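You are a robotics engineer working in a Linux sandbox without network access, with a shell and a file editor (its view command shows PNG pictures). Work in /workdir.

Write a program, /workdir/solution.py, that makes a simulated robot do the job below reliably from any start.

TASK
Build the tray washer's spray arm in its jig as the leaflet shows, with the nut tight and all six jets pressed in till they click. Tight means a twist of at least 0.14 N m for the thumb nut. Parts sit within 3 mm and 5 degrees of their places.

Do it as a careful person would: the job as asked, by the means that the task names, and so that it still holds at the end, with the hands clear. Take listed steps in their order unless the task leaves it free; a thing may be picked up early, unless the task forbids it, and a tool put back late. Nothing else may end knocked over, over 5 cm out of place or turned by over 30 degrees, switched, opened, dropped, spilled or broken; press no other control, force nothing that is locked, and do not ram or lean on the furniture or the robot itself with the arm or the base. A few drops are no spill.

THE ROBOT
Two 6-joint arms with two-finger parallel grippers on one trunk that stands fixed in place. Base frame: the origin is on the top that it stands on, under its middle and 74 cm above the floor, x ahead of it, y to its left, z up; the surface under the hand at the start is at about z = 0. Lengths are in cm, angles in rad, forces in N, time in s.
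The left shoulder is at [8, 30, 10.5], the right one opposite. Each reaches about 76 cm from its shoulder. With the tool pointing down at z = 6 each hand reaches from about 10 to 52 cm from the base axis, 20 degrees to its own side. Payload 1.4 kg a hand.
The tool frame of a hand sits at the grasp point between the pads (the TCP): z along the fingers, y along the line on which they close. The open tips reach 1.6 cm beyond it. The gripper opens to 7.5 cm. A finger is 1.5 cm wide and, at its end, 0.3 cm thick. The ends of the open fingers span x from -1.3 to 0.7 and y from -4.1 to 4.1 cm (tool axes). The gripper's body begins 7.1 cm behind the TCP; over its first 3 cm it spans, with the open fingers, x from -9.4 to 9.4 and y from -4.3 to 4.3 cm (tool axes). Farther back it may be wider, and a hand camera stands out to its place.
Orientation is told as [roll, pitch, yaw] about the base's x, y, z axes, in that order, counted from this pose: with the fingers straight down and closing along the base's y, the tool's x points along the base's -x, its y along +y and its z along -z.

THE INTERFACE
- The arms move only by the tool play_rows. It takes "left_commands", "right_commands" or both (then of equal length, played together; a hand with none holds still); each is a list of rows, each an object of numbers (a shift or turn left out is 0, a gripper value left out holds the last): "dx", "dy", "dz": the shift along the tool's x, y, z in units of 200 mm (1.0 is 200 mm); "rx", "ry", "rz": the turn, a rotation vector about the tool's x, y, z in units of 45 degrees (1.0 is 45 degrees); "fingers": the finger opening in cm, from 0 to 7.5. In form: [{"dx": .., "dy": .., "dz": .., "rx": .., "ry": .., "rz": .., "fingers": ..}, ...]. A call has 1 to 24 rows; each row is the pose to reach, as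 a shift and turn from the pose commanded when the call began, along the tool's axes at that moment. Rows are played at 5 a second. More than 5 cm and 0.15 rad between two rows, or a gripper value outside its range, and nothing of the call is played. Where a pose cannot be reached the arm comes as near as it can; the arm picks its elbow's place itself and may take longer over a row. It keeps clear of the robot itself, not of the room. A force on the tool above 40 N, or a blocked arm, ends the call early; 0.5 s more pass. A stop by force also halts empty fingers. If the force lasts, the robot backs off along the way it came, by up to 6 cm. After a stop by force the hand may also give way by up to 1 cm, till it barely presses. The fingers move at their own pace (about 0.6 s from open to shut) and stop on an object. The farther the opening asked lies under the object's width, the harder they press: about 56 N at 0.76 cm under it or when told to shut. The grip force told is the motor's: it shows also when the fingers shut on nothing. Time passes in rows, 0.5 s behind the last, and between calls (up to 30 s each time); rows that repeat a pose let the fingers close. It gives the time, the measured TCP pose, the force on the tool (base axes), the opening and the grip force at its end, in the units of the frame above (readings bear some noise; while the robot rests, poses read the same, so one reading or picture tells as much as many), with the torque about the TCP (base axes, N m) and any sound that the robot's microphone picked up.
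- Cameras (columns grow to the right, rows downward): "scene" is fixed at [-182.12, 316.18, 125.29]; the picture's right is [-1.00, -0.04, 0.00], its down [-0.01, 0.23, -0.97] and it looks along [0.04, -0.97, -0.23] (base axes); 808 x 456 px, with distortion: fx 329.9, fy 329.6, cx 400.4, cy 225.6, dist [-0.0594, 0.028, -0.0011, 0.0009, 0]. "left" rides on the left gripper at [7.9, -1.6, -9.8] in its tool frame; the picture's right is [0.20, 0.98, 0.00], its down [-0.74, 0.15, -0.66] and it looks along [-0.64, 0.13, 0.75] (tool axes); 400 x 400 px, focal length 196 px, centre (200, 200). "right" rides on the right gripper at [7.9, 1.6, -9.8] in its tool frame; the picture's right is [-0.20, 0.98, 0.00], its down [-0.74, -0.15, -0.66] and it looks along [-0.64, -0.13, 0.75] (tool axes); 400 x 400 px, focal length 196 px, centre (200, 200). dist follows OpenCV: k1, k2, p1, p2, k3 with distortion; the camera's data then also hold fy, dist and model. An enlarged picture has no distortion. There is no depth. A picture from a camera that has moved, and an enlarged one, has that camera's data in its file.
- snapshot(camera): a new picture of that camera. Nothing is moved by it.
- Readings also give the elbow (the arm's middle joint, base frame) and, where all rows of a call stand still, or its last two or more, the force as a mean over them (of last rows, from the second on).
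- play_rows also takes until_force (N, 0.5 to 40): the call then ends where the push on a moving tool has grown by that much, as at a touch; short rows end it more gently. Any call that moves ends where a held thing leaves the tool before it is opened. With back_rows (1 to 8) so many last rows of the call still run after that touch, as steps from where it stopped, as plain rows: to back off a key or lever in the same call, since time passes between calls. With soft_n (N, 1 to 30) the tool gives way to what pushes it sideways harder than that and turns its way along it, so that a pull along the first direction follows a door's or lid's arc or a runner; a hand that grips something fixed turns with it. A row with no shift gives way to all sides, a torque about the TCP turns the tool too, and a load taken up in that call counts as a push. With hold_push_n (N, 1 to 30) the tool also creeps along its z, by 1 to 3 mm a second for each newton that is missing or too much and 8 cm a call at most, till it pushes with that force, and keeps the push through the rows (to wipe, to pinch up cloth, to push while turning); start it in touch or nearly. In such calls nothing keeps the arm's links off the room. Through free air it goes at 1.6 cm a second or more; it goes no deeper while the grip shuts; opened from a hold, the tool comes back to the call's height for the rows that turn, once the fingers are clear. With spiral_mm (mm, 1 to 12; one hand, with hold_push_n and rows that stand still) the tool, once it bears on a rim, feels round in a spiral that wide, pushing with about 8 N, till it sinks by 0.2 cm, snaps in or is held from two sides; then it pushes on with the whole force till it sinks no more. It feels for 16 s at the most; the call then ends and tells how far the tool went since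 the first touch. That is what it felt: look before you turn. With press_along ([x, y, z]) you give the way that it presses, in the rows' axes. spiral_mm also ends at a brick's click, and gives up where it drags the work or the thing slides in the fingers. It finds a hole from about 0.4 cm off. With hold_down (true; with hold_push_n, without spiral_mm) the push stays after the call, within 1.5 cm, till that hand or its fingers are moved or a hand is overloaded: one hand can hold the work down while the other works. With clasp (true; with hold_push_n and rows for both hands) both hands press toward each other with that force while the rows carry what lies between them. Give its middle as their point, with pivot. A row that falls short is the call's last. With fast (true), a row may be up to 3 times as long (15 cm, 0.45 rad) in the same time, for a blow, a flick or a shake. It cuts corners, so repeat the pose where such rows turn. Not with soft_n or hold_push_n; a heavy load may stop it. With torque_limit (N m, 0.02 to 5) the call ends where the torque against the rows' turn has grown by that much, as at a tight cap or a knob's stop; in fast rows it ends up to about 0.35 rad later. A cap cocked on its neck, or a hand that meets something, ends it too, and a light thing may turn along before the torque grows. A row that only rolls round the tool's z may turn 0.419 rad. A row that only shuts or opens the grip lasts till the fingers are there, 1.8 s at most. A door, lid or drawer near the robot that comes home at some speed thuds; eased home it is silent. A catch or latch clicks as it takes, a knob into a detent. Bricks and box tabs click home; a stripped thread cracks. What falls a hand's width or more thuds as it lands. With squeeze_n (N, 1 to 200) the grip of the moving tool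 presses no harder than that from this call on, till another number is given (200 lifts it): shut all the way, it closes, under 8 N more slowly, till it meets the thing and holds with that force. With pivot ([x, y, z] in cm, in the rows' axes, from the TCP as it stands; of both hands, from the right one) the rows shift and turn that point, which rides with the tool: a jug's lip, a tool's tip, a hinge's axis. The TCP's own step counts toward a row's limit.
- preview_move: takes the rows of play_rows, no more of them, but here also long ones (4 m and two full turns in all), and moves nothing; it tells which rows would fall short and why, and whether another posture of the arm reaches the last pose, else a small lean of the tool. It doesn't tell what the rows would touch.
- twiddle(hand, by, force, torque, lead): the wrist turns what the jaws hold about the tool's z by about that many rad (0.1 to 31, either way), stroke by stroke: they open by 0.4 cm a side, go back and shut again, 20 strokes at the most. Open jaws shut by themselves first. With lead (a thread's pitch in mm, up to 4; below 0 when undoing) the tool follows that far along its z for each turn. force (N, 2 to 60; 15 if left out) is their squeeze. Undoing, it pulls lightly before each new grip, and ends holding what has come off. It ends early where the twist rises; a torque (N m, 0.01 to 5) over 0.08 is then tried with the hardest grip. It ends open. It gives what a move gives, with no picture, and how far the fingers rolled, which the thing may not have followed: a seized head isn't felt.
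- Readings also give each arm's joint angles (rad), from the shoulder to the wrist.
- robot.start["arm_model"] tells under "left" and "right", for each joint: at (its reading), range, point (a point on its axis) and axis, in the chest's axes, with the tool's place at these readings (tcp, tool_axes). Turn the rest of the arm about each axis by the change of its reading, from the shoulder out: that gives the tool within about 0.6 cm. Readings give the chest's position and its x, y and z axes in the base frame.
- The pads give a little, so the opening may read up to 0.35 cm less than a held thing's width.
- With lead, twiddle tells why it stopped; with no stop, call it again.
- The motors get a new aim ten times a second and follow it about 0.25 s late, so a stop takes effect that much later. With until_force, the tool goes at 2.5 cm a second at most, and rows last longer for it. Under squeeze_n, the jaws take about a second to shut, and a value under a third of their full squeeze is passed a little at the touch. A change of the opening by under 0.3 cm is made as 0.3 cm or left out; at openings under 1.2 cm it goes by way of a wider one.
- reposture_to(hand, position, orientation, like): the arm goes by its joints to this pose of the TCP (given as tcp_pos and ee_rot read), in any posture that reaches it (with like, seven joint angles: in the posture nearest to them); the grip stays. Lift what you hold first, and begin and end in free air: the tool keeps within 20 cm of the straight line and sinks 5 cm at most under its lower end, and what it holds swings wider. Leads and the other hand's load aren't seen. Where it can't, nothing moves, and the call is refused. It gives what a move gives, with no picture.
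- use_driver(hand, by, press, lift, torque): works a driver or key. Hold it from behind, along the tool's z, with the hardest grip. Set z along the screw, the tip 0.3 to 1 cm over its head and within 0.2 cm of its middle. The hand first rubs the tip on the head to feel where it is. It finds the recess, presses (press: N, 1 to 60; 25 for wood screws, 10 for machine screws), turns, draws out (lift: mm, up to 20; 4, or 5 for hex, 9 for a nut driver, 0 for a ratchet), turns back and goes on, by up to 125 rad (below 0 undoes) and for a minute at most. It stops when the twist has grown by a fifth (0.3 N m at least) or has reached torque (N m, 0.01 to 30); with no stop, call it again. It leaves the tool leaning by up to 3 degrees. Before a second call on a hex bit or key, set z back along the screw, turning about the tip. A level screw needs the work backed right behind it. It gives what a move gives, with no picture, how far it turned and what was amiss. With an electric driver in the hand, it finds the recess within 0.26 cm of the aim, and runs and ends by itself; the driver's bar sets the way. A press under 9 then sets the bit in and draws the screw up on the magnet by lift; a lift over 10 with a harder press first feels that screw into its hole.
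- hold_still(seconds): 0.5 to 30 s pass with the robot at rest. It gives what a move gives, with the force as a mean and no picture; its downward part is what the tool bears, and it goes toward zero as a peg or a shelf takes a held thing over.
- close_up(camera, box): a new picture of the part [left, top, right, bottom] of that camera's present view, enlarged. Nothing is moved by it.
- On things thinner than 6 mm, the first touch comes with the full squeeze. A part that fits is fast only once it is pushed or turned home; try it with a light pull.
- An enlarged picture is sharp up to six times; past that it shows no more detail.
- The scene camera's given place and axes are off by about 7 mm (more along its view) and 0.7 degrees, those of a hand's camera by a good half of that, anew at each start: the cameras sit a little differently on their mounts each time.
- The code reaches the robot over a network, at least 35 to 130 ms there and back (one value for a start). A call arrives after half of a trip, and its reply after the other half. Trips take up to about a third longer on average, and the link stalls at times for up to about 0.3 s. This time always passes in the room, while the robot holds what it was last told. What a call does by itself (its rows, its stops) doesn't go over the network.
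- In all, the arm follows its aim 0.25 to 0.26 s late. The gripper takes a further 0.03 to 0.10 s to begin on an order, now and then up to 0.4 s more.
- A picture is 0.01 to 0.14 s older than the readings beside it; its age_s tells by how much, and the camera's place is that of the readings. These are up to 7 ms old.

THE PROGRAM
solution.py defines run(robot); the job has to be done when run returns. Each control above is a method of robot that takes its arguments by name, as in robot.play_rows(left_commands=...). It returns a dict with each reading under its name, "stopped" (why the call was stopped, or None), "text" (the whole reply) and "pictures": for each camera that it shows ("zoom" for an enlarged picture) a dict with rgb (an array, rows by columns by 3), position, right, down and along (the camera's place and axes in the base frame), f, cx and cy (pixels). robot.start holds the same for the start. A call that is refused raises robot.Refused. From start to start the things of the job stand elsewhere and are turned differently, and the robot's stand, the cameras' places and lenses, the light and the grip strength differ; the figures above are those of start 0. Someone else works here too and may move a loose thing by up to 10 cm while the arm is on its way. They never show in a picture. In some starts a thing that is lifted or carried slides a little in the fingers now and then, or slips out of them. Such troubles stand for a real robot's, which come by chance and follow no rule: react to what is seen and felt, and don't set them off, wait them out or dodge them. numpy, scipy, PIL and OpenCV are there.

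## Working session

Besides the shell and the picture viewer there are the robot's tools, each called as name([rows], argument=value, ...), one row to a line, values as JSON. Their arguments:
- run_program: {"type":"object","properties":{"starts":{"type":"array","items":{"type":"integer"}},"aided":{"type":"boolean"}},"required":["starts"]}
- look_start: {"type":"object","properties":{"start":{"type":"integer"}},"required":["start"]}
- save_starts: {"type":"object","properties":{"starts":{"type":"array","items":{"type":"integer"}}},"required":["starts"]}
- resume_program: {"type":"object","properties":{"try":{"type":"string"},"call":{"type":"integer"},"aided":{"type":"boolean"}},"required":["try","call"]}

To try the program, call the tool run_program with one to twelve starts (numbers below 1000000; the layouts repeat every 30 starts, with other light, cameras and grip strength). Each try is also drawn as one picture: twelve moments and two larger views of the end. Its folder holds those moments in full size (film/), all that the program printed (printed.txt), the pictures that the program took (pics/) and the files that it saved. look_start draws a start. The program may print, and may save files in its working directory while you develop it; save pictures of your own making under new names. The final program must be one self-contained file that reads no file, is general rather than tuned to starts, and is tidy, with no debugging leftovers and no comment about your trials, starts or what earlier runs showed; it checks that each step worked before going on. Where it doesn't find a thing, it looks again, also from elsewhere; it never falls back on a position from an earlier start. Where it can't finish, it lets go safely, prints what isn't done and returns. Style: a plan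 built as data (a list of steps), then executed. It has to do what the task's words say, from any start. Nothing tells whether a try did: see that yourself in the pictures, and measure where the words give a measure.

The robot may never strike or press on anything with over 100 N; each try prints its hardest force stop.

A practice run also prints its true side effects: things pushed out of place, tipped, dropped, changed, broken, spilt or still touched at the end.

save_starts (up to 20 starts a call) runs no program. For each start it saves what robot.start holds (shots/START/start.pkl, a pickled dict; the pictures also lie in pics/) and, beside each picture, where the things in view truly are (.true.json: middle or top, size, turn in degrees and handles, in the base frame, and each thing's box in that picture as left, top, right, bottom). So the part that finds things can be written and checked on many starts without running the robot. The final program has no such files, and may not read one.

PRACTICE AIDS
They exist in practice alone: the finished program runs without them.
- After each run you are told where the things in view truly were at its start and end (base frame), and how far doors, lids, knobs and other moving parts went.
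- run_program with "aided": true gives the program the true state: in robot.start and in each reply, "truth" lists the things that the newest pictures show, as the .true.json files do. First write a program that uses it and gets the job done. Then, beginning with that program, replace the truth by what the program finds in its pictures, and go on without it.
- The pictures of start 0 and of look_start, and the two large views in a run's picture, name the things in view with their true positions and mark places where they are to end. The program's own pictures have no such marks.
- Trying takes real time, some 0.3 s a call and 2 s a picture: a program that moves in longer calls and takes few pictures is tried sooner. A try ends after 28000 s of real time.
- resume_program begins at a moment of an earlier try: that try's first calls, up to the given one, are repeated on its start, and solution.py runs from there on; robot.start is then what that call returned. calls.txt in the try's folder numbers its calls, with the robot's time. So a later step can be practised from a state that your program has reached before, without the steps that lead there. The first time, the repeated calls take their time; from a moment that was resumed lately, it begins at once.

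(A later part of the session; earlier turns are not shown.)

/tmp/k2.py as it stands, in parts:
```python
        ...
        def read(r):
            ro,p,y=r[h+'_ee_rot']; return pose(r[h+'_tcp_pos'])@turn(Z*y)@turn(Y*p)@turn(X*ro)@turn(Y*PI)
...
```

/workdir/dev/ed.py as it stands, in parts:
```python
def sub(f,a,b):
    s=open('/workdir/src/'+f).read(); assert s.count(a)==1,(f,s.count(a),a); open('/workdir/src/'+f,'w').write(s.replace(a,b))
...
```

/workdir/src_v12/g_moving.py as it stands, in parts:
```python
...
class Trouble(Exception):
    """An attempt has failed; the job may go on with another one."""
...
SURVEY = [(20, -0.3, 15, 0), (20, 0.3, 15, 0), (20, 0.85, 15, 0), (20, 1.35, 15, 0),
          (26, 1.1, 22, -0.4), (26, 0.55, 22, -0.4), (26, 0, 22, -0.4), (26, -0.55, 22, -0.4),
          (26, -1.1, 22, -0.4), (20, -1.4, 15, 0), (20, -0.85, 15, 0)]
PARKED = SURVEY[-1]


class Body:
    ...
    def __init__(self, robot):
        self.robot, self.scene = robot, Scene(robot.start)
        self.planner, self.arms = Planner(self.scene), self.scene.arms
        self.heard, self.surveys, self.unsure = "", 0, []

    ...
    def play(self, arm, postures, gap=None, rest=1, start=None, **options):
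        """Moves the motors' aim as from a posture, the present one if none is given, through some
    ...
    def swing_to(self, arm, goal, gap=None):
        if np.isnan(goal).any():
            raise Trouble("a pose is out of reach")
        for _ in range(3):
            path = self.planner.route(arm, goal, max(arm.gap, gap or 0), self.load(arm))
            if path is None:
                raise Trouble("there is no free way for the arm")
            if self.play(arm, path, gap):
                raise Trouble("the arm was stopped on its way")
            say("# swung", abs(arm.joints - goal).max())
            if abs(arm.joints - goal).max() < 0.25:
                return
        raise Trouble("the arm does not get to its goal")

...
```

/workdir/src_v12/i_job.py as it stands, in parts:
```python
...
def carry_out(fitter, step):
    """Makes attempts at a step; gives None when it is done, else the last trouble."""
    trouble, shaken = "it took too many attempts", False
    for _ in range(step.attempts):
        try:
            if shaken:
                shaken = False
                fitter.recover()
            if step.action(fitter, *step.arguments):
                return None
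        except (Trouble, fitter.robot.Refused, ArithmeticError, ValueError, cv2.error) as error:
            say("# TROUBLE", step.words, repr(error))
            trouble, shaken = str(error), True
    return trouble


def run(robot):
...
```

```bash
cd /workdir && cp -r src src_v13 && python - <<'EOF'
exec(open('dev/ed.py').read())
sub('g_moving.py', '''self.heard, self.surveys, self.unsure = "", 0, []''', '''self.heard, self.surveys, self.bumps, self.unsure = "", 0, 0, []''')
sub('g_moving.py', '''            if self.play(arm, path, gap):
                raise Trouble("the arm was stopped on its way")
''', '''            self.bumps = self.bumps + 1 if self.play(arm, path, gap) else 0
            if self.bumps:
                raise Trouble("the arm was stopped on its way")
''')
sub('i_job.py', '''            trouble, shaken = str(error), True
''', '''            trouble, shaken = str(error), True
            if fitter.bumps >= MOST_BUMPS:
                break
''')
sub('g_moving.py', '''PARKED = SURVEY[-1]
''', '''PARKED = SURVEY[-1]
MOST_BUMPS = 4          # the job is given up when so many moves in a row are stopped by force
''')
EOF
diff -r src_v13 src; python dev/build.py final && python dev/lint.py; grep -n "bumps\|BUMPS" solution.py; grep -n "^[A-Z_]* = .*#" solution.py | head -20
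```

```text
diff -r src_v13/g_moving.py src/g_moving.py
15a16
> MOST_BUMPS = 4          # the job is given up when so many moves in a row are stopped by force
24c25
<         self.heard, self.surveys, self.unsure = "", 0, []
---
>         self.heard, self.surveys, self.bumps, self.unsure = "", 0, 0, []
116c117,118
<             if self.play(arm, path, gap):
---
>             self.bumps = self.bumps + 1 if self.play(arm, path, gap) else 0
>             if self.bumps:
diff -r src_v13/i_job.py src/i_job.py
194a195,196
>             if fitter.bumps >= MOST_BUMPS:
>                 break
2587 lines
[]
1841:MOST_BUMPS = 4          # the job is given up when so many moves in a row are stopped by force
1850:        self.heard, self.surveys, self.bumps, self.unsure = "", 0, 0, []
1942:            self.bumps = self.bumps + 1 if self.play(arm, path, gap) else 0
1943:            if self.bumps:
2567:            if fitter.bumps >= MOST_BUMPS:
198:LYING = turn(Y * PI / 2)            # takes a body about z to one about x
203:JET_HEIGHT = 1.8                    # from a jet's shoulder to its top
205:TIP = 1.35                          # the fingers' ends on the tool's z
206:PAD = np.array([-0.05, 0, TIP - 0.55])          # the point of the pads that a grasp aims with
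283:SITE = Shape([block(43, 8.6, -1, 9)], step=4.0)     # the room that the work in the jig takes
306:FITTED = {"axle": axle_shape(1.4)}  # shapes of which less shows once they are in their seat
309:HUES = ("red", "blue", "yellow")    # the colours that stand out against everything
311:ROUND = ("ring", "nut", *JETS)      # the same at any turn about their z
972:TABLE_TINT = (-0.29, 0.03)                  # log red and log blue to green, where grey has none
973:FAINT = {("nut", 2): 1.16}                  # the collar of an upturned nut stands out little
974:BERTH = {"leaflet": 0.5, "pole": 0.3}       # extra room to keep from things
975:APART = 17                                  # the robot keeps a wrist so far from the other arm's axis
976:OFF_AXIS = 2                                # nearer to its own arm's axis a wrist cannot be steered
1420:LIFT = 3.5                                      # the straight way down to a grasp and up from it
1422:LEANS = (0, -0.2, 0.2, -0.4, 0.4, -0.6, 0.6, -0.75)     # above 0 the camera is lifted
1423:OUTSTRETCHED = -0.85                            # a lean for what is otherwise out of reach
1841:MOST_BUMPS = 4          # the job is given up when so many moves in a row are stopped by force
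2022:FULL_GRIP = 200                     # lifts the limit on the squeeze
2024:EMPTY = 0.5                         # an opening at which the fingers hold nothing
2029:ROCKING = (0.06, -0.06, 0.11, -0.11, 0)     # tilts that free a stopper which has cocked in the tube
```

run_program(starts=[148,149,151,152,154,155,156,157,158,159,160,221], aided=false)

```text
start 148: the program ran to its end; ended at 1554 s after 1156 calls; force stops 0; side effects: none; picture: runs/066_start148/film.png
truly, at the start (base frame, cm): bearing ring middle [40.3, -34.4, 0.6], turned -50.0 degrees; spray tube middle [38.8, -11.8, 1.3], turned 86.0 degrees; end stopper middle [44.5, 30.2, 1.0], turned -66.0 degrees; blue jet middle [30.4, 33.3, 1.0], turned -121.0 degrees; red jet middle [37.6, 30.4, 1.1], turned -84.0 degrees; jet holder middle [27.5, 20.0, 1.2], turned -90.0 degrees; leaflet middle [54.1, -8.6, 13.3], turned -94.0 degrees
truly, at the end (base frame, cm): brass axle middle [32.5, -11.0, 4.6], turned 0.0 degrees; bearing ring middle [32.5, -11.0, 3.2], turned 112.0 degrees; spray tube middle [32.5, -10.9, 5.1], turned 90.0 degrees; end stopper middle [32.5, 6.3, 5.1], turned 90.0 degrees; end stopper middle [32.6, -28.1, 5.1], turned -90.0 degrees; blue jet middle [32.5, -0.4, 6.9], turned -165.0 degrees; blue jet middle [32.5, -16.4, 6.9], turned 149.0 degrees; red jet middle [32.6, -27.1, 6.4], turned 52.0 degrees; red jet middle [32.5, 5.3, 6.4], turned 77.0 degrees; jet holder middle [27.5, 20.0, 1.2], turned -90.0 degrees
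The spray arm is built.

start 149: the program ran to its end; ended at 1413 s after 1133 calls; force stops 0; side effects: none; picture: runs/066_start149/film.png
truly, at the start (base frame, cm): brass axle middle [36.8, -40.5, 3.4], turned -108.0 degrees; spray tube middle [24.5, -19.3, 1.3], turned -96.0 degrees; end stopper middle [52.3, 6.6, 1.0], turned -151.0 degrees; leaflet middle [58.6, -20.3, 13.3], turned -103.0 degrees; jet holder middle [27.5, 10.0, 1.2], turned -90.0 degrees
truly, at the end (base frame, cm): brass axle middle [32.5, -21.0, 4.6], turned -90.0 degrees; bearing ring middle [32.5, -21.1, 3.2], turned -17.0 degrees; spray tube middle [32.5, -21.1, 5.1], turned 90.0 degrees; end stopper middle [32.5, -3.8, 5.1], turned 90.0 degrees; end stopper middle [32.5, -38.3, 5.1], turned -90.0 degrees; thumb nut middle [32.5, -21.0, 7.3], turned 69.0 degrees; blue jet middle [32.5, -15.6, 6.9], turned 142.0 degrees; blue jet middle [32.5, -10.6, 6.9], turned -164.0 degrees; red jet middle [32.5, -37.3, 6.5], turned -148.0 degrees; red jet middle [32.5, -4.9, 6.4], turned 62.0 degrees; jet holder middle [27.5, 10.0, 1.2], turned -90.0 degrees
The spray arm is built.

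start 151: the program ran to its end; ended at 1279 s after 1003 calls; force stops 0; side effects: none; picture: runs/066_start151/film.png
truly, at the start (base frame, cm): brass axle middle [26.3, -36.0, 3.4], turned 103.0 degrees; spray tube middle [36.2, -17.4, 1.3], turned 90.0 degrees; end stopper middle [33.8, -43.6, 1.0], turned -4.0 degrees; blue jet middle [39.7, 14.4, 1.0], turned 19.0 degrees; jet holder middle [22.5, 15.0, 1.2], turned -90.0 degrees; leaflet middle [55.9, -10.0, 13.3], turned -93.0 degrees
truly, at the end (base frame, cm): spray tube middle [27.5, -16.0, 5.1], turned 90.0 degrees; end stopper middle [27.5, -33.2, 5.1], turned -90.0 degrees; end stopper middle [27.5, 1.2, 5.1], turned 90.0 degrees; blue jet middle [27.5, -26.5, 7.0], turned -137.0 degrees; red jet middle [27.5, 0.2, 6.4], turned 67.0 degrees; red jet middle [27.5, -32.2, 6.4], turned -138.0 degrees; jet holder middle [22.5, 15.0, 1.2], turned -90.0 degrees
The spray arm is built.

start 152: the program ran to its end; ended at 1317 s after 1059 calls; force stops 0; side effects: none; picture: runs/066_start152/film.png
truly, at the start (base frame, cm): bearing ring middle [36.5, -14.9, 0.6], turned 74.0 degrees; spray tube middle [24.4, 1.6, 1.3], turned -83.0 degrees; end stopper middle [35.3, -21.3, 1.0], turned -50.0 degrees; blue jet middle [31.8, 23.5, 1.0], turned -159.0 degrees; blue jet middle [36.3, 34.7, 1.0], turned 101.0 degrees; blue jet middle [37.9, 41.7, 1.0], turned 126.0 degrees; jet holder middle [27.5, 35.0, 1.2], turned -90.0 degrees; leaflet middle [55.2, 12.5, 13.3], turned -89.0 degrees
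truly, at the end (base frame, cm): brass axle middle [32.5, 4.0, 4.6], turned 90.0 degrees; spray tube middle [32.5, 4.0, 5.1], turned -90.0 degrees; end stopper middle [32.6, 21.2, 5.1], turned 90.0 degrees; thumb nut middle [32.5, 4.0, 7.3], turned 93.0 degrees; blue jet middle [32.5, 9.5, 6.9], turned -129.0 degrees; blue jet middle [32.5, -6.5, 6.9], turned -164.0 degrees; blue jet middle [32.5, -1.5, 6.9], turned -165.0 degrees; blue jet middle [32.5, 14.5, 6.9], turned 166.0 degrees; red jet middle [32.5, 20.2, 6.4], turned -144.0 degrees; jet holder middle [27.5, 35.0, 1.2], turned -90.0 degrees
The spray arm is built.

start 154: the program ran to its end; ended at 1443 s after 1137 calls; force stops 0; side effects: none; picture: runs/066_start154/film.png
truly, at the start (base frame, cm): brass axle middle [41.1, -35.1, 3.4], turned -12.0 degrees; spray tube middle [18.9, -50.1, 1.3], turned -1.0 degrees; end stopper middle [42.3, -20.7, 1.0], turned 114.0 degrees; leaflet middle [61.1, -15.7, 13.3], turned -95.0 degrees; jet holder middle [19.7, 9.6, 1.2], turned -90.0 degrees
truly, at the end (base frame, cm): spray tube middle [32.5, -20.9, 5.1], turned 90.0 degrees; end stopper middle [32.6, -38.1, 5.1], turned -90.0 degrees; blue jet middle [32.5, -31.4, 7.0], turned -132.0 degrees; red jet middle [32.6, -37.1, 6.4], turned -40.0 degrees; red jet middle [32.4, -4.7, 6.4], turned 167.0 degrees; jet holder middle [19.7, 9.6, 1.2], turned -90.0 degrees
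The spray arm is built.

start 155: the program ran to its end; ended at 1504 s after 1213 calls; force stops 0; side effects: none; picture: runs/066_start155/film.png
truly, at the start (base frame, cm): brass axle middle [37.3, -28.2, 3.4], turned 92.0 degrees; spray tube middle [20.9, -7.3, 1.3], turned -93.0 degrees; end stopper middle [41.4, -17.0, 1.0], turned 18.0 degrees; blue jet middle [45.0, 28.5, 1.0], turned 132.0 degrees; red jet middle [39.8, 27.3, 1.1], turned -110.0 degrees; jet holder middle [27.5, 25.0, 1.2], turned -90.0 degrees; leaflet middle [58.7, -6.5, 13.3], turned -99.0 degrees
truly, at the end (base frame, cm): brass axle middle [32.5, -6.0, 4.6], turned 180.0 degrees; bearing ring middle [32.6, -5.9, 3.2], turned -11.0 degrees; spray tube middle [32.5, -5.9, 5.1], turned -90.0 degrees; end stopper middle [32.5, 11.3, 5.1], turned 91.0 degrees; thumb nut middle [32.5, -6.0, 7.3], turned -172.0 degrees; blue jet middle [32.5, -11.4, 6.9], turned 142.0 degrees; blue jet middle [32.5, 4.6, 6.9], turned -158.0 degrees; blue jet middle [32.5, -16.4, 6.9], turned 108.0 degrees; blue jet middle [32.5, -0.4, 6.9], turned -165.0 degrees; red jet middle [32.5, 10.3, 6.4], turned -158.0 degrees; jet holder middle [27.5, 25.0, 1.2], turned -90.0 degrees
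The spray arm is built.

start 156: the program ran to its end; ended at 1313 s after 1052 calls; force stops 0; side effects: none; picture: runs/066_start156/film.png
truly, at the start (base frame, cm): bearing ring middle [45.4, -44.2, 0.6], turned 113.0 degrees; spray tube middle [23.2, -22.8, 1.3], turned -71.0 degrees; end stopper middle [51.8, 29.1, 1.0], turned -17.0 degrees; thumb nut middle [41.4, -28.3, 0.8], turned 26.0 degrees; blue jet middle [34.1, -15.2, 2.1], turned -132.0 degrees; red jet middle [45.6, -8.5, 1.1], turned -79.0 degrees; red jet middle [37.7, 20.6, 1.1], turned 177.0 degrees; jet holder middle [27.5, 20.0, 1.2], turned -90.0 degrees; leaflet middle [61.2, -11.2, 13.3], turned -86.0 degrees
truly, at the end (base frame, cm): spray tube middle [32.5, -10.9, 5.1], turned 90.0 degrees; end stopper middle [32.5, -28.2, 5.1], turned -90.0 degrees; red jet middle [32.5, -27.1, 6.4], turned -119.0 degrees; red jet middle [32.4, 5.3, 6.4], turned -159.0 degrees; jet holder middle [27.5, 20.0, 1.2], turned -90.0 degrees
The spray arm is built.

start 157: the program ran to its end; ended at 1632 s after 1256 calls; force stops 0; side effects: none; picture: runs/066_start157/film.png
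truly, at the start (base frame, cm): bearing ring middle [40.4, -42.9, 0.6], turned -9.0 degrees; spray tube middle [21.7, -8.4, 1.3], turned -90.0 degrees; end stopper middle [48.6, -35.5, 1.0], turned 52.0 degrees; blue jet middle [35.0, 37.1, 1.0], turned -170.0 degrees; blue jet middle [46.5, 20.4, 1.0], turned 148.0 degrees; red jet middle [38.0, 24.2, 1.1], turned 135.0 degrees; jet holder middle [27.5, 25.0, 1.2], turned -90.0 degrees; leaflet middle [53.9, -8.5, 13.3], turned -88.0 degrees
truly, at the end (base frame, cm): spray tube middle [32.5, -6.1, 5.1], turned -90.0 degrees; end stopper middle [32.4, -23.3, 5.1], turned -90.0 degrees; red jet middle [32.4, -22.3, 6.4], turned 123.0 degrees; jet holder middle [27.5, 25.0, 1.2], turned -90.0 degrees
The spray arm is built.

start 158: the program ran to its end; ended at 1516 s after 1119 calls; force stops 0; side effects: none; picture: runs/066_start158/film.png
truly, at the start (base frame, cm): brass axle middle [9.7, 4.9, 3.4], turned 171.0 degrees; spray tube middle [16.2, 15.5, 1.3], turned -88.0 degrees; end stopper middle [34.9, -15.1, 1.0], turned 110.0 degrees; thumb nut middle [41.0, -8.6, 0.8], turned 154.0 degrees; blue jet middle [34.0, 18.0, 2.2], turned 22.0 degrees; blue jet middle [45.2, 13.6, 1.0], turned -71.0 degrees; red jet middle [37.7, 25.0, 1.1], turned 137.0 degrees; jet holder middle [27.5, 40.0, 1.2], turned -90.0 degrees; leaflet middle [59.9, 13.1, 13.3], turned -89.0 degrees
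truly, at the end (base frame, cm): brass axle middle [32.5, 8.9, 4.6], turned -90.0 degrees; bearing ring middle [32.5, 9.0, 3.2], turned 151.0 degrees; spray tube middle [32.5, 8.9, 5.1], turned -90.0 degrees; end stopper middle [32.4, -8.3, 5.1], turned -90.0 degrees; thumb nut middle [32.5, 8.9, 7.3], turned 176.0 degrees; blue jet middle [32.4, -1.6, 6.9], turned 146.0 degrees; blue jet middle [32.5, 3.4, 6.9], turned -135.0 degrees; red jet middle [32.4, -7.3, 6.5], turned -126.0 degrees; jet holder middle [27.5, 40.0, 1.2], turned -90.0 degrees
The spray arm is built.

start 159: the program ran to its end; ended at 1419 s after 1122 calls; force stops 0; side effects: none; picture: runs/066_start159/film.png
truly, at the start (base frame, cm): bearing ring middle [48.9, -15.5, 0.6], turned -132.0 degrees; spray tube middle [20.2, 17.0, 1.3], turned -96.0 degrees; end stopper middle [43.2, 42.6, 1.0], turned -128.0 degrees; blue jet middle [41.1, 26.6, 1.0], turned -94.0 degrees; blue jet middle [41.7, 54.9, 1.0], turned -56.0 degrees; red jet middle [41.5, 49.8, 1.1], turned 16.0 degrees; leaflet middle [57.7, 14.3, 13.3], turned -102.0 degrees; jet holder middle [26.0, 49.5, 1.2], turned -94.0 degrees
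truly, at the end (base frame, cm): brass axle middle [32.5, 19.0, 4.6], turned 90.0 degrees; bearing ring middle [32.5, 18.9, 3.2], turned 95.0 degrees; spray tube middle [32.5, 19.0, 5.1], turned 90.0 degrees; end stopper middle [32.6, 1.8, 5.1], turned -90.0 degrees; thumb nut middle [32.5, 19.0, 7.3], turned -160.0 degrees; blue jet middle [32.5, 8.5, 6.9], turned 106.0 degrees; blue jet middle [32.5, 13.5, 6.9], turned -151.0 degrees; red jet middle [32.6, 2.8, 6.5], turned 177.0 degrees; jet holder middle [26.0, 49.5, 1.2], turned -94.0 degrees
The spray arm is built.

start 160: the program ran to its end; ended at 1347 s after 985 calls; force stops 0; side effects: none; picture: runs/066_start160/film.png
truly, at the start (base frame, cm): brass axle middle [41.0, -43.3, 3.4], turned 73.0 degrees; spray tube middle [18.2, -11.6, 1.3], turned -90.0 degrees; thumb nut middle [36.8, -21.4, 0.8], turned -9.0 degrees; blue jet middle [36.7, 20.3, 1.0], turned 135.0 degrees; jet holder middle [22.5, 20.0, 1.2], turned -90.0 degrees; leaflet middle [53.2, -10.6, 13.3], turned -87.0 degrees
truly, at the end (base frame, cm): spray tube middle [27.5, -10.9, 5.1], turned -90.0 degrees; end stopper middle [27.5, 6.3, 5.1], turned 90.0 degrees; end stopper middle [27.6, -28.1, 5.1], turned -89.0 degrees; red jet middle [27.6, -27.1, 6.4], turned -105.0 degrees; jet holder middle [22.5, 20.0, 1.2], turned -90.0 degrees
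The spray arm is built.

start 221: the program ran to its end; ended at 1509 s after 1178 calls; force stops 0; side effects: none; picture: runs/066_start221/film.png
truly, at the start (base frame, cm): spray tube middle [22.4, 26.0, 1.3], turned 31.0 degrees; end stopper middle [33.4, -24.2, 1.0], turned 27.0 degrees; blue jet middle [68.1, 28.0, 1.0], turned 27.0 degrees; blue jet middle [48.0, 46.3, 1.0], turned -30.0 degrees; red jet middle [45.8, 9.0, 1.1], turned 117.0 degrees; red jet middle [65.4, 35.4, 1.1], turned 176.0 degrees; jet holder middle [54.8, 37.1, 1.2], turned -135.0 degrees; leaflet middle [63.9, 0.1, 13.3], turned -141.0 degrees
truly, at the end (base frame, cm): brass axle middle [36.4, 11.6, 4.6], turned 135.0 degrees; bearing ring middle [36.4, 11.7, 3.2], turned -73.0 degrees; spray tube middle [36.4, 11.7, 5.1], turned -135.0 degrees; end stopper middle [48.6, 23.8, 5.1], turned 45.0 degrees; thumb nut middle [36.4, 11.6, 7.3], turned 29.0 degrees; blue jet middle [32.5, 7.8, 6.9], turned -59.0 degrees; blue jet middle [43.9, 19.1, 6.9], turned 74.0 degrees; blue jet middle [29.0, 4.2, 6.9], turned -159.0 degrees; blue jet middle [40.3, 15.5, 6.9], turned 169.0 degrees; red jet middle [47.9, 23.1, 6.4], turned -175.0 degrees; jet holder middle [54.8, 37.1, 1.2], turned -135.0 degrees
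The spray arm is built.
```

```bash
cd /workdir && cp solution.py dev/final_v14.py && cp -r src src_v14 && ls runs/066_start148 runs/066_start148/film && head -5 runs/066_start148/calls.txt && grep -n "twiddle" runs/066_start148/calls.txt | head; grep -n "def screw" -A48 src/h_handling.py
```

```text
runs/066_start148:
calls.txt
film
film.png
pics
printed.txt
solution.py

runs/066_start148/film:
00_0s.png
01_46s.png
02_93s.png
03_156s.png
04_241s.png
05_372s.png
06_519s.png
07_721s.png
08_888s.png
09_1094s.png
10_1280s.png
11_1554s.png
1 1.9 s play_rows
2 3.5 s play_rows
3 4.7 s play_rows
4 4.8 s close_up
5 6.3 s play_rows
326:    def screw(self, nut):
327-        """Turns the nut down its thread, stroke by stroke, till it is tight."""
328-        seat, hold = nut.seat, grasps("nut")[0].tool
329-        arm, turns = self.planner.stroke(nut, hold)
330-        left = seat.way_left(nut)
331-        if len(turns) < 6:
332-            raise Trouble("no hand can turn the nut")
333-
334-        def tool(angle, above=0.0):
335-            return seat.pose(angle, max(left, 0) + above) @ hold
336-
337-        def sweep(angles, **options):
338-            return self.play(arm, arm.joints_for(np.array([tool(a) for a in angles])), **options)
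339-
340-        self.travel(arm, tool(turns[0], 2.5), 4.4)
341-        arm.way_out = arm.joints
342-        for _ in range(int(70 / (turns[0] - turns[-1]))):
343-            left = self.check_seat(arm, nut, seat, left)
344-            if left > 1.2:
345-                raise Trouble("the nut is not on its thread")
346-            self.glide(arm, tool(turns[0]), 0.1, rounds=3)
347-            self.set_fingers(arm, 0, squeeze_n=36)
348-            if left > 0.35:
349-                self.step_to(arm, shift(z=-0.45) @ arm.pose)
350-            stopped = sweep(turns[1:], torque_limit=0.2)
351-            angle = turns[np.argmin([norm(tool(a) - arm.pose) for a in turns])]
352-            say("# stroke", left, stopped, angle - turns[0], arm.torque, arm.force)
353-            tight = bool(stopped) and self.twist(arm, seat, angle - turns[-1])
354-            self.set_fingers(arm, 4.4, squeeze_n=FULL_GRIP)
355-            if tight:
356-                self.withdraw(arm, 2.5 * Z)
357-                return min(left, self.check_seat(arm, nut, seat, 0)) < 0.3
358-            sweep(turns[turns >= angle][::-1])
359-            self.glide(arm, tool(turns[0]), 0.15, rounds=2)
360-        raise Trouble("the nut does not get tight")
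361-
362-    def twist(self, arm, seat, most):
363-        """Turns the nut on in small steps; tells whether it takes the twist for tight."""
364-        self.set_fingers(arm, 0, squeeze_n=FULL_GRIP)
365-        axis = seat.pose(0)
366-        for _ in range(min(int(most / 0.04) + 3, 16)):
367-            say("#  twist", arm.torque)
368-            if arm.torque[2] > TWIST:
369-                return True
370-            self.step_to(arm, axis @ turn(-Z * 0.04) @ inv(axis) @ arm.pose)
371-        return False
```

View /workdir/runs/066_start157/film.png

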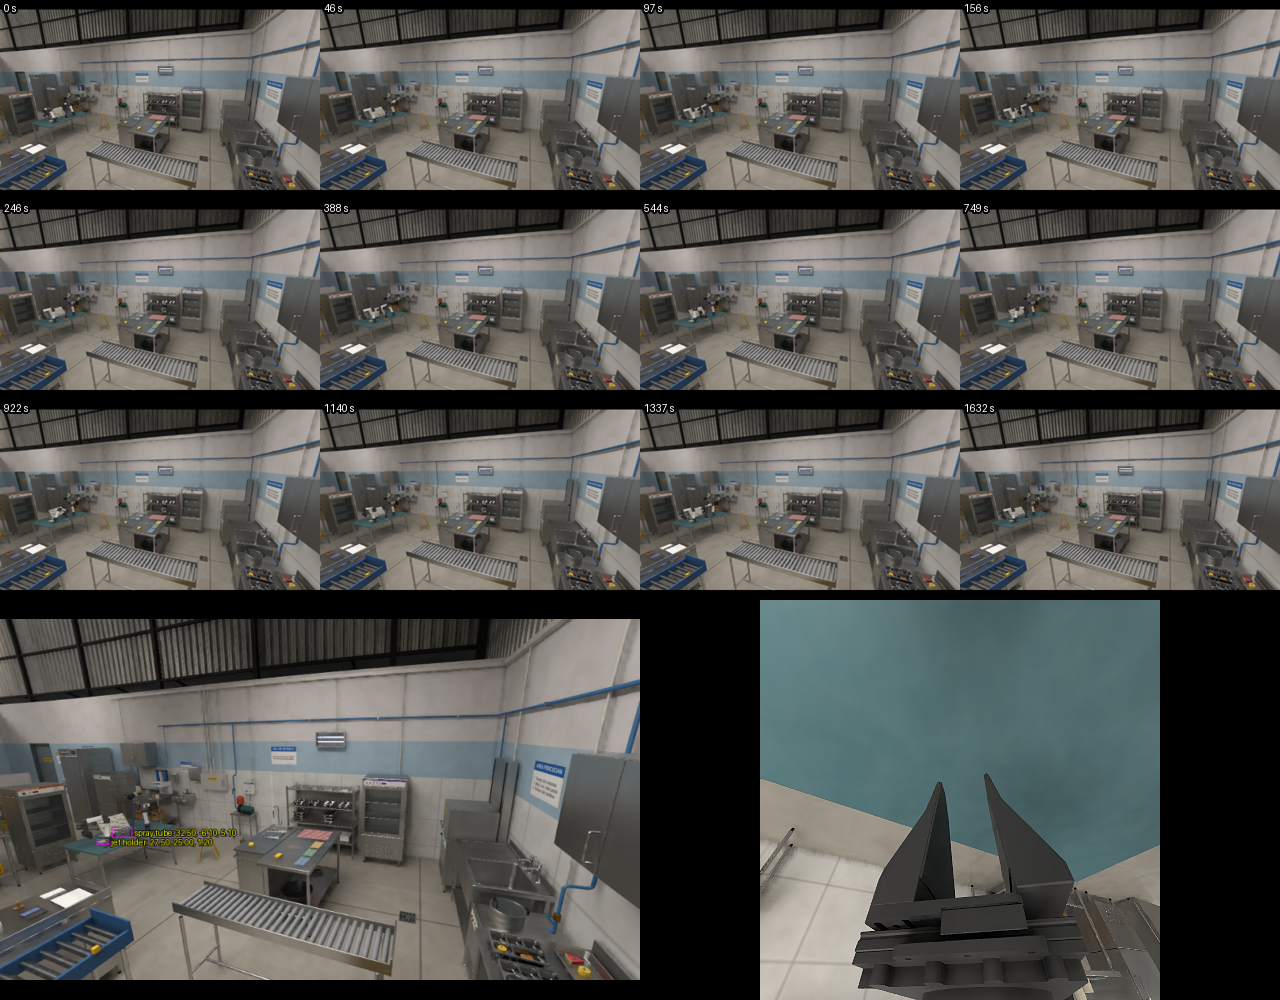

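```bash
cd /workdir && sed -n 1,20p src/h_handling.py; sed -n 175,325p src/h_handling.py; cat dev/fin.py; for d in runs/066_*; do echo $d $(tail -1 $d/calls.txt) $(ls $d/pics | wc -l); done
```

```text
# ------------------------------------------------------------------------------------------------
# Handling the parts
# ------------------------------------------------------------------------------------------------

FULL_GRIP = 200                     # lifts the limit on the squeeze
GENTLE_GRIP = 6
EMPTY = 0.5                         # an opening at which the fingers hold nothing
# The push that tells a hole from its rim, and the hardest push of each try at a firm fit.  The red
# jets' holes lie beyond the jig's rests, where a hard push would tip the tube.
PROBE = {"stopper": 18, "blue jet": 23, "red jet": 12}
PUSHES = {"stopper": (33, 35, 37, 37, 37), "blue jet": (33, 36, 38), "red jet": (23, 26, 30)}
ROCKING = (0.06, -0.06, 0.11, -0.11, 0)     # tilts that free a stopper which has cocked in the tube
HOPS = np.vstack([np.zeros(3), circle(0.22, corners=6), circle(0.42, corners=9)])
FLEX = 0.04                         # how far the readings run ahead of the pads, per newton
TWIST = 0.33                        # the nut's 0.14 N m, the wrist's friction, and a reserve


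class Hands(Body):
    def lay_down(self, arm, thing, spot):
        """Carries a held thing to a spot on the table and lays it down."""
        tool = spot @ thing.grasp.laid
        self.travel(arm, shift(z=LIFT) @ tool)
        self.set_down(arm, thing, tool, tool @ inv(thing.grasp.tool))
        thing.inspected = (thing.kind not in self.scene.fallen and off_rest(thing.kind, thing.pose) < 0.1
                           and self.look(arm, thing, 0.7))
        thing.in_the_way, thing.tried = False, []

    def set_down(self, arm, thing, tool, place):
        """Lowers the tool toward a pose till the held thing bears, lets go, draws out a finger that
        lies under it, and rises again."""
        def over(height):
            return shift(z=height) @ tool

        arm.way_out = arm.joints
        if arm.gap < EMPTY:
            raise Trouble(f"the {thing.kind} has slipped out of the fingers")
        if thing.grasp.square:
            sag = -carry(tool @ thing.value, thing.shape.corners)[:, 2].min()
            self.glide(arm, over(0.7 + max(sag, 0)), 0.2, rounds=2)
        self.touch(arm, over, -Z, -0.4, 0.3)
        self.let_go(arm, thing)
        thing.put(place, (0.4, 0.4, 0.03, 0.01, 0.01, 0.1))
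        if abs(tool[2, 1]) > 0.5:
            self.glide(arm, arm.pose @ shift(z=-2.5), 0.5, rounds=2)
        self.withdraw(arm, LIFT * Z)

    def sight(self, arm, thing, seat, reach=2.2, slack=None):
        """Measures a part and its seat in one picture; tells whether both were there."""
        reach = max(reach, 0.7 * thing.shape.radius)
        spots = [seat.pose(0, before)[:3, 3] + seat.base.pose[:3, :3] @ side
                 for before in (0, seat.mouth) for side in (reach * X, -reach * X, 2.2 * Y, -2.2 * Y)]
        picture = self.zoom(arm, np.vstack(spots + [thing.pose[:3, 3]]), 0.3)
        others = self.scene.every("jig") + seat.things + self.scene.fitted("nut", "stopper", *JETS)
        found = [self.scene.measure(picture, other, slack=slack if other is seat.base else None)
                 for other in dict.fromkeys(others) if other is not thing]
        slack = functools.partial(thing.stir, SLID) if thing.hand else None
        return self.scene.measure(picture, thing, slack=slack) and any(found)

    def approach(self, arm, thing, seat, tool):
        """Carries a held part to its seat; a jet stops first where it does not hide its hole."""
        stops = [tool(seat.clear + 1.3)]
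        if thing.kind in JETS:
            back = unit((stops[0] @ arm.mount.value)[:3, 1] * (1, 1, 0))
            aside = np.array([pose(way * back + 1.3 * Z) @ stops[0] for way in (3.0, 2.0)])
            stops = [*aside[np.isfinite(self.planner.rate(arm, aside, arm.gap, Z, [thing]))], *stops]
        self.travel(arm, stops[0])
        arm.way_out = arm.joints
        if not self.has_hold(arm, thing):
            raise Trouble(f"the {thing.kind} has slipped in the fingers")
        self.scene.settle()
        self.scene.review([self.snap(arm)])
        if len(stops) > 1:
            self.sight(arm, thing, seat, 4.0, arm.stray)
            self.glide(arm, tool(seat.clear + 1.3), 0.2, rounds=2)
            arm.way_out = arm.joints

    def line_up(self, arm, thing, seat, tool):
        """Brings a held part in line with its seat, just short of it."""
        for before in (0.9, 0.6, 0.4, 0.3, 0.3, 0.3):
            thing.stir(0.06 * SLID)
            wide = before > 0.5 or seat.mouth < seat.clear
            if not self.sight(arm, thing, seat, 6.2 if wide else 2.2) and before < 0.5:
                raise Trouble(f"the {thing.kind} and its seat do not show")
            miss = norm(np.cross((tool(0) - arm.pose)[:3, 3], seat.direction))
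            say("# miss", miss)
            if before < 0.35 and miss < 0.07:
                break
            self.glide(arm, tool(seat.clear + before), 0.05, rounds=2)
        mark("aimed")

    def enter(self, arm, thing, seat, tool):
        """Starts a part into its seat; where it meets the rim, it tries a little to each side.
        Gives the line of poses that has led in, and the way left."""
        def line(before):
            return pose(aside) @ tool(before)

        direction = seat.direction
        entered = min(seat.stop + max((seat.mouth - seat.stop) / 5, 0.25), seat.mouth - 0.3)
        self.heard, left = "", seat.clear
        for aside in carry(swing(Z, direction), HOPS if thing.setbacks else HOPS[:7]):
            if aside.any():
                say("# hop", aside)
                self.glide(arm, line(left + 0.45), 0.05, rounds=3)
            left = self.touch(arm, line, direction, seat.stop - 0.4, seat.mouth - 0.1)
            if seat.firm:
                tries = min(thing.setbacks, 2)
                pushed = self.push(arm, line, direction, PUSHES[thing.kind][tries] if left < entered
                                   else PROBE[thing.kind] * (1 + 0.25 * tries))
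                if pushed < left - 0.25:
                    return line, pushed
                if pushed < seat.mouth - 0.75:
                    raise Trouble(f"the {thing.kind} is wedged in its seat")
            elif left < entered:
                return line, left
            self.ease(arm)
        raise Trouble(f"the {thing.kind} does not go in")

    def hangs_back(self, arm, thing, seat):
        """Whether a picture shows that a part has given way in the fingers instead of going in."""
        thing.stir(SLID)
        return self.sight(arm, thing, seat) and seat.way_left(thing) > seat.mouth - 0.15

    def insert(self, arm, thing, seat, angle):
        """Brings a held part home into its seat, lets it go and checks how it sits."""
        def tool(before):
            return seat.pose(angle, before) @ inv(thing.value)

        thing.angle = angle
        self.approach(arm, thing, seat, tool)
        self.line_up(arm, thing, seat, tool)
        line, left = self.enter(arm, thing, seat, tool)
        pushes = PUSHES.get(thing.kind, (0,))
        for number, hardest in enumerate(pushes):
            if number:
                arm.way_out, line = arm.joints, tool
                self.glide(arm, thing.pose @ thing.grasp.tool, 0.1, until_force=20)
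                self.grip(arm, thing, thing.grasp)
            if seat.firm and (left > 0 or thing.kind in JETS):
                left = self.push(arm, line, seat.direction, hardest)
                if left > seat.mouth - 1.2 and self.hangs_back(arm, thing, seat):
                    raise Trouble(f"the {thing.kind} is stuck before its seat")
            self.let_go(arm, thing)
            self.withdraw(arm, 2.5 * Z)
            left = self.check_seat(arm, thing, seat, max(left, 0) if seat.firm else seat.stop)
            home = "snap" in self.heard if thing.kind in JETS else left < seat.limit
            if home or left > seat.mouth:
                break
        if not home and not (seat.firm and left < seat.mouth - 0.25):
            thing.stir(ROUGHLY)
            raise Trouble(f"the {thing.kind} does not sit as it should")
        if not home:
            self.unsure.append(thing.kind)
        thing.seat = seat

    def check_seat(self, arm, thing, seat, guess):
        """Measures how far before its end a part is in its seat; inf if it does not show there."""
        self.scene.settle()
        thing.shape = FITTED.get(thing.kind, thing.shape)
        for retry in (False, True):
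            if retry:
                self.glide(arm, shift(z=1.5) @ arm.pose, 0.5, rounds=1)
            self.scene.belief.recast(thing, lambda: seat.pose(thing.angle, guess), seat.things)
            thing.loosen(np.r_[np.where(seat.way, 0.2 + retry, 0.05), 0.01, 0.01,
                               0.03 / thing.shape.radius])
            if self.sight(arm, thing, seat) and seat.way_left(thing) > -1.0:
                say("# seated", six(inv(seat.pose(thing.angle)) @ thing.pose))
                return seat.way_left(thing)
        return np.inf

# fin.py RUNNO: last true heights of all parts near the tube, and snaps heard
import glob,ast,sys,numpy as np
for d in sorted(glob.glob('/workdir/runs/%s_*'%sys.argv[1])):
    seen={}; T=[ast.literal_eval(l.split(' ',1)[1]) for l in open(d+'/truth.txt')]
    tube=[t for S in T for t in S if 'tube' in t[0]][-1]; c=np.array(tube[1]); u=np.array([np.cos(np.radians(tube[2])),np.sin(np.radians(tube[2])),0])
    for S in T:
        for t in S:
            p=np.array(t[1])-c; a=p@u
            if np.hypot(*(p-a*u)[:2])<0.5 and t[1][2]>2.5 and 'tube' not in t[0]:
                k=t[0].split()[-2][0]+t[0].split()[-1][0]; seen[k,0 if k in('ba','br','tn') else int(np.sign(a))*(1+(abs(a)>8)+(abs(a)>14))]=(abs(a) if k=='es' else t[1][2])
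    print(d.split('start')[-1],' '.join('%s%.1f'%(k[0],v) for k,v in sorted(seen.items())),'snaps',open(d+'/log.txt').read().count("['heard: snap"))
runs/066_start148 1156 1554.0 s play_rows 518
runs/066_start149 1133 1412.6 s play_rows 482
runs/066_start151 1003 1278.5 s play_rows 456
runs/066_start152 1059 1316.9 s play_rows 488
runs/066_start154 1137 1443.3 s play_rows 500
runs/066_start155 1213 1504.2 s play_rows 496
runs/066_start156 1052 1312.8 s play_rows 466
runs/066_start157 1256 1631.5 s play_rows 562
runs/066_start158 1119 1515.9 s play_rows 510
runs/066_start159 1122 1418.5 s play_rows 484
runs/066_start160 985 1346.5 s play_rows 458
runs/066_start221 1178 1508.9 s play_rows 520
```

```bash
cd /workdir && cat dev/hooks.py; cat dev/pp2.py
```

```text
import os,pickle,time,sys,traceback
np.set_printoptions(precision=2,suppress=True,linewidth=220)
_D=dict(calls=0,clock=0.0,fits=0,t0=time.time())
def say(*a):
    with open('log.txt','a') as f: print('%d'%_D['calls'],*[('%.2f'%x if isinstance(x,float) else x) for x in a],file=f)
_call=Body.call
def _logged(self,control,**kw):
    _D['calls']+=1
    r=_call(self,control,**kw); _D['clock']=r.get('clock',_D['clock'])
    if r.get('stopped') or 'heard' in r['text']: say('REPLY',r.get('stopped'),[l for l in r['text'].split('\n') if l.startswith('heard')])
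    if r.get('truth'):
        _D['truth']=r['truth']
        with open('truth.txt','a') as f: print(_D['calls'],[[v for k,v in t.items() if k!='size'] for t in r['truth']],file=f)
    for h in ('left','right'):
        if h+'_commands' in kw:
            with open('moves.pkl','ab') as f: pickle.dump((_D['calls'],h,kw[h+'_commands'][-1],{k:r.get(k) for k in [h+'_'+x for x in ('tcp_pos','ee_rot','force','ft_torque','joint angles')]+['stopped']},len(kw)),f)
    with open('replies.txt','a') as f: print(_D['calls'],control,{k:(len(v) if 'commands' in k else v) for k,v in kw.items()},r['text'].replace('\n',' | '),file=f)
    return r
Body.call=_logged
def _draw(p,items):
    im=(255*(p.rgb/255.)**.75).astype(np.uint8)
    for S,T,bl,col in items:
        for u in Edges(p,S,None,T,bl).pixels: cv2.circle(im,tuple(np.round(u).astype(int)),1 if p.f>300 else 0,col,-1)
    return im
_fit=Scene.fit
def _shown(self,picture,thing):
    f=_fit(self,picture,thing)
    if _D.get('live') and f.expected>=30:
        T=self.relation(picture,thing)[0](); d=six(inv(T)@f.pose)
        say('   fit',thing.kind,'q %.2f ev %.0f/%.0f strain %.1f'%(f.quality,f.evidence,f.expected,getattr(f,'strain',-1)),np.r_[thing.pose[:3,:3]@d[:3],np.degrees(thing.pose[:3,:3]@d[3:])])
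        os.makedirs('fits',exist_ok=True)
        if not hasattr(picture,'items'): picture.items=[]; picture.no=_D['calls']
        picture.items.append((thing.shape,f.pose,self.blockers(picture,thing.shape,T,[thing]),(0,255,0) if f.quality>.5 else (255,0,255)))
        cv2.imwrite('fits/%04d.jpg'%picture.no,_draw(picture,picture.items)[:,:,::-1])
    return f
Scene.fit=_shown
class _P(pickle.Pickler):
    def persistent_id(s,o):
        if isinstance(o,Shape): return next((k for k in SHAPES if SHAPES[k] is o),None)
        if o is _D['robot']: return 'robot'
        if isinstance(o,type) and o.__name__ in globals() and globals()[o.__name__] is o and o.__module__.startswith('<'): return 'class:'+o.__name__
class _U(pickle.Unpickler):
    def find_class(s,m,n): return globals()[n] if m=='__main__' else pickle.Unpickler.find_class(s,m,n)
    def persistent_load(s,k): return _D.get('robot') if k=='robot' else globals()[k[6:]] if k.startswith('class:') else SHAPES[k]
def mark(name,step=None):
    if step: name='STEP %d %s'%(len(PLAN)-_D.get('plan',len(PLAN))+name,step.words)
    say('MARK',name,'clock %.0f real %.0f'%(_D['clock'],time.time()-_D['t0']),'cpu %.0f'%time.process_time())
    os.makedirs('state',exist_ok=True); B=_D['body']
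    for a in B.arms: a.view.levels={}; a.view.__dict__.pop('items',None)
    with open('state/%d.pkl'%_D['calls'],'wb') as f: _P(f).dump(B)
def restore(robot,run,call):
    _D.update(robot=robot,calls=call,live=True)
    B=_D['body']=_U(open('/workdir/runs/%s/state/%d.pkl'%(run,call),'rb')).load(); return B
_init=Body.__init__
def _keep(self,robot):
    _D.update(robot=robot,body=self); _init(self,robot)
Body.__init__=_keep
_survey=Body.first_survey
def _survey2(self):
    _D['live']=False; _survey(self); _D['live']=True
Body.first_survey=_survey2
def resume(robot,run,call,step):
    B=restore(robot,run,call); _D['plan']=len(PLAN)-step; execute(B,PLAN[step:])
import sys,glob,os
# pp2.py RUN : call number -> picture file, from calls.txt
d='/workdir/runs/%s/'%sys.argv[1]
files=sorted((f for f in glob.glob(d+'pics/*.png') if not os.path.basename(f).startswith('000')),key=lambda f:int(os.path.basename(f).split('_')[0]))
a,b=int(sys.argv[2]),int(sys.argv[3]); step=int(sys.argv[4]) if len(sys.argv)>4 else 1
out=[]
for l in open(d+'calls.txt'):
    w=l.split()
    if w[0].isdigit() and w[3] in('snapshot','close_up'):
        f=files.pop(0)
        if a<=int(w[0])<=b: out.append(f)
print(' '.join(out[::step]))
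```

```bash
cd /workdir && cat > dev/endcheck.py <<'EOF'
import numpy as np
TUBES={1554:(32.5,-10.9,90),1413:(32.5,-21.1,90),1278:(27.5,-16,90),1317:(32.5,4,90),1443:(32.5,-20.9,90),1504:(32.5,-5.9,90),
       1313:(32.5,-10.9,90),1631:(32.5,-6.1,90),1516:(32.5,8.9,90),1418:(32.5,19,90),1346:(27.5,-10.9,90),1509:(36.4,11.7,45)}
def run(robot):
    clock=robot.start['clock']
    x,y,a=TUBES[min(TUBES,key=lambda t:abs(t+.5-clock))]
    hand='left' if y>0 else 'right'
    robot.reposture_to(hand=hand,position=[x-6,y+(3 if y>0 else -3),22],orientation=[0,0,0])
    robot.play_rows(**{hand+'_commands':[dict(fingers=7.5)]*3})
    r=robot.snapshot(camera=hand)
    T=r['truth']
    robot.close_up(camera=hand,box=[40,0,360,320])
    tube=[t for t in T if 'tube' in t['name']][0]
    c=np.array(tube['centre']); u=np.array([np.cos(np.radians(tube['yaw'])),np.sin(np.radians(tube['yaw'])),0])
    out=[]
    for t in T:
        if t['name'] in('leaflet','jet holder'): continue
        p=np.array(t['centre'])-c; s=p@u
        out.append((round(float(s),1),'%s along %.1f aside %.1f z %.1f tilt %s'%(t['name'],s,np.hypot(*(p-s*u)[:2]),t['centre'][2],t.get('tilt'))))
    print(len(out),'parts:','; '.join(o[1] for o in sorted(out)))
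EOF
head -c 600 runs/063_start137/truth.txt; echo; cp dev/endcheck.py solution.py
```

```text
1 [['brass axle', [46.8, -34.7, 3.4], -110.0, 0, [0.0, 6.8]], ['spray tube', [25.6, -8.4, 1.3], 95.0, 0, [0.0, 2.6]], ['end stopper', [43.3, 26.6, 1.0], 98.0, 0, [0.0, 1.9]], ['blue jet', [28.2, 38.0, 1.0], 47.0, 90, [0.0, 1.9]], ['blue jet', [45.0, -8.0, 1.0], -53.0, 90, [0.0, 1.9]], ['blue jet', [43.4, 19.7, 1.0], -112.0, 90, [0.0, 1.9]], ['red jet', [37.9, 21.2, 1.1], -130.0, 90, [0.0, 2.2]], ['jet holder', [27.5, 25.0, 1.2], -90.0, 0, [0.0, 2.4]], ['leaflet', [61.9, -1.6, 13.3], -89.0, 0, [0.0, 26.5]]]
2 [['brass axle', [46.8, -34.7, 3.4], -110.0, 0, [0.0, 6.8]], ['spray tube', [25.6, -8.4
```

resume_program(try="066_start157", call=1256, aided=true)

```text
start 157: the program crashed; ended at 1632 s after 1 calls; force stops 0; side effects: none; picture: runs/067_start157/film.png
truly, at the start (base frame, cm): bearing ring middle [40.4, -42.9, 0.6], turned -9.0 degrees; spray tube middle [21.7, -8.4, 1.3], turned -90.0 degrees; end stopper middle [48.6, -35.5, 1.0], turned 52.0 degrees; blue jet middle [35.0, 37.1, 1.0], turned -170.0 degrees; blue jet middle [46.5, 20.4, 1.0], turned 148.0 degrees; red jet middle [38.0, 24.2, 1.1], turned 135.0 degrees; jet holder middle [27.5, 25.0, 1.2], turned -90.0 degrees; leaflet middle [53.9, -8.5, 13.3], turned -88.0 degrees
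truly, at the end (base frame, cm): spray tube middle [32.5, -6.1, 5.1], turned -90.0 degrees; blue jet middle [32.5, -11.6, 6.9], turned -173.0 degrees; blue jet middle [32.5, -0.6, 6.9], turned -173.0 degrees; red jet middle [32.6, 10.1, 6.4], turned 105.0 degrees; jet holder middle [27.5, 25.0, 1.2], turned -90.0 degrees
Traceback (most recent call last):
  File "solution.py", line 8, in run
    robot.reposture_to(hand=hand,position=[x-6,y+(3 if y>0 else -3),22],orientation=[0,0,0])
    ~~~~~~~~~~~~~~~~~~^^^^^^^^^^^^^^^^^^^^^^^^^^^^^^^^^^^^^^^^^^^^^^^^^^^^^^^^^^^^^^^^^^^^^^
Refused: it found no way there; nothing moved
```

```bash
cd /workdir && python - <<'EOF'
s=open('dev/endcheck.py').read()
a="    robot.reposture_to(hand=hand,position=[x-6,y+(3 if y>0 else -3),22],orientation=[0,0,0])\n"
b='''    k=1 if y>0 else -1
    for back,side,z,pitch,yaw in [(8,3,20,-.3,0),(6,3,17,0,0),(8,6,20,-.3,-.4),(6,6,16,0,-.4),(8,10,20,-.4,-.7),(8,10,16,0,-.7)]:
        try:
            robot.reposture_to(hand=hand,position=[x-back,y+k*side,z],orientation=[0,pitch,k*yaw]); break
        except robot.Refused as e: pass
    else: print('no pose')
'''
assert a in s
open('dev/endcheck.py','w').write(s.replace(a,b))
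EOF
cp dev/endcheck.py solution.py
```

```text
(no output)
```

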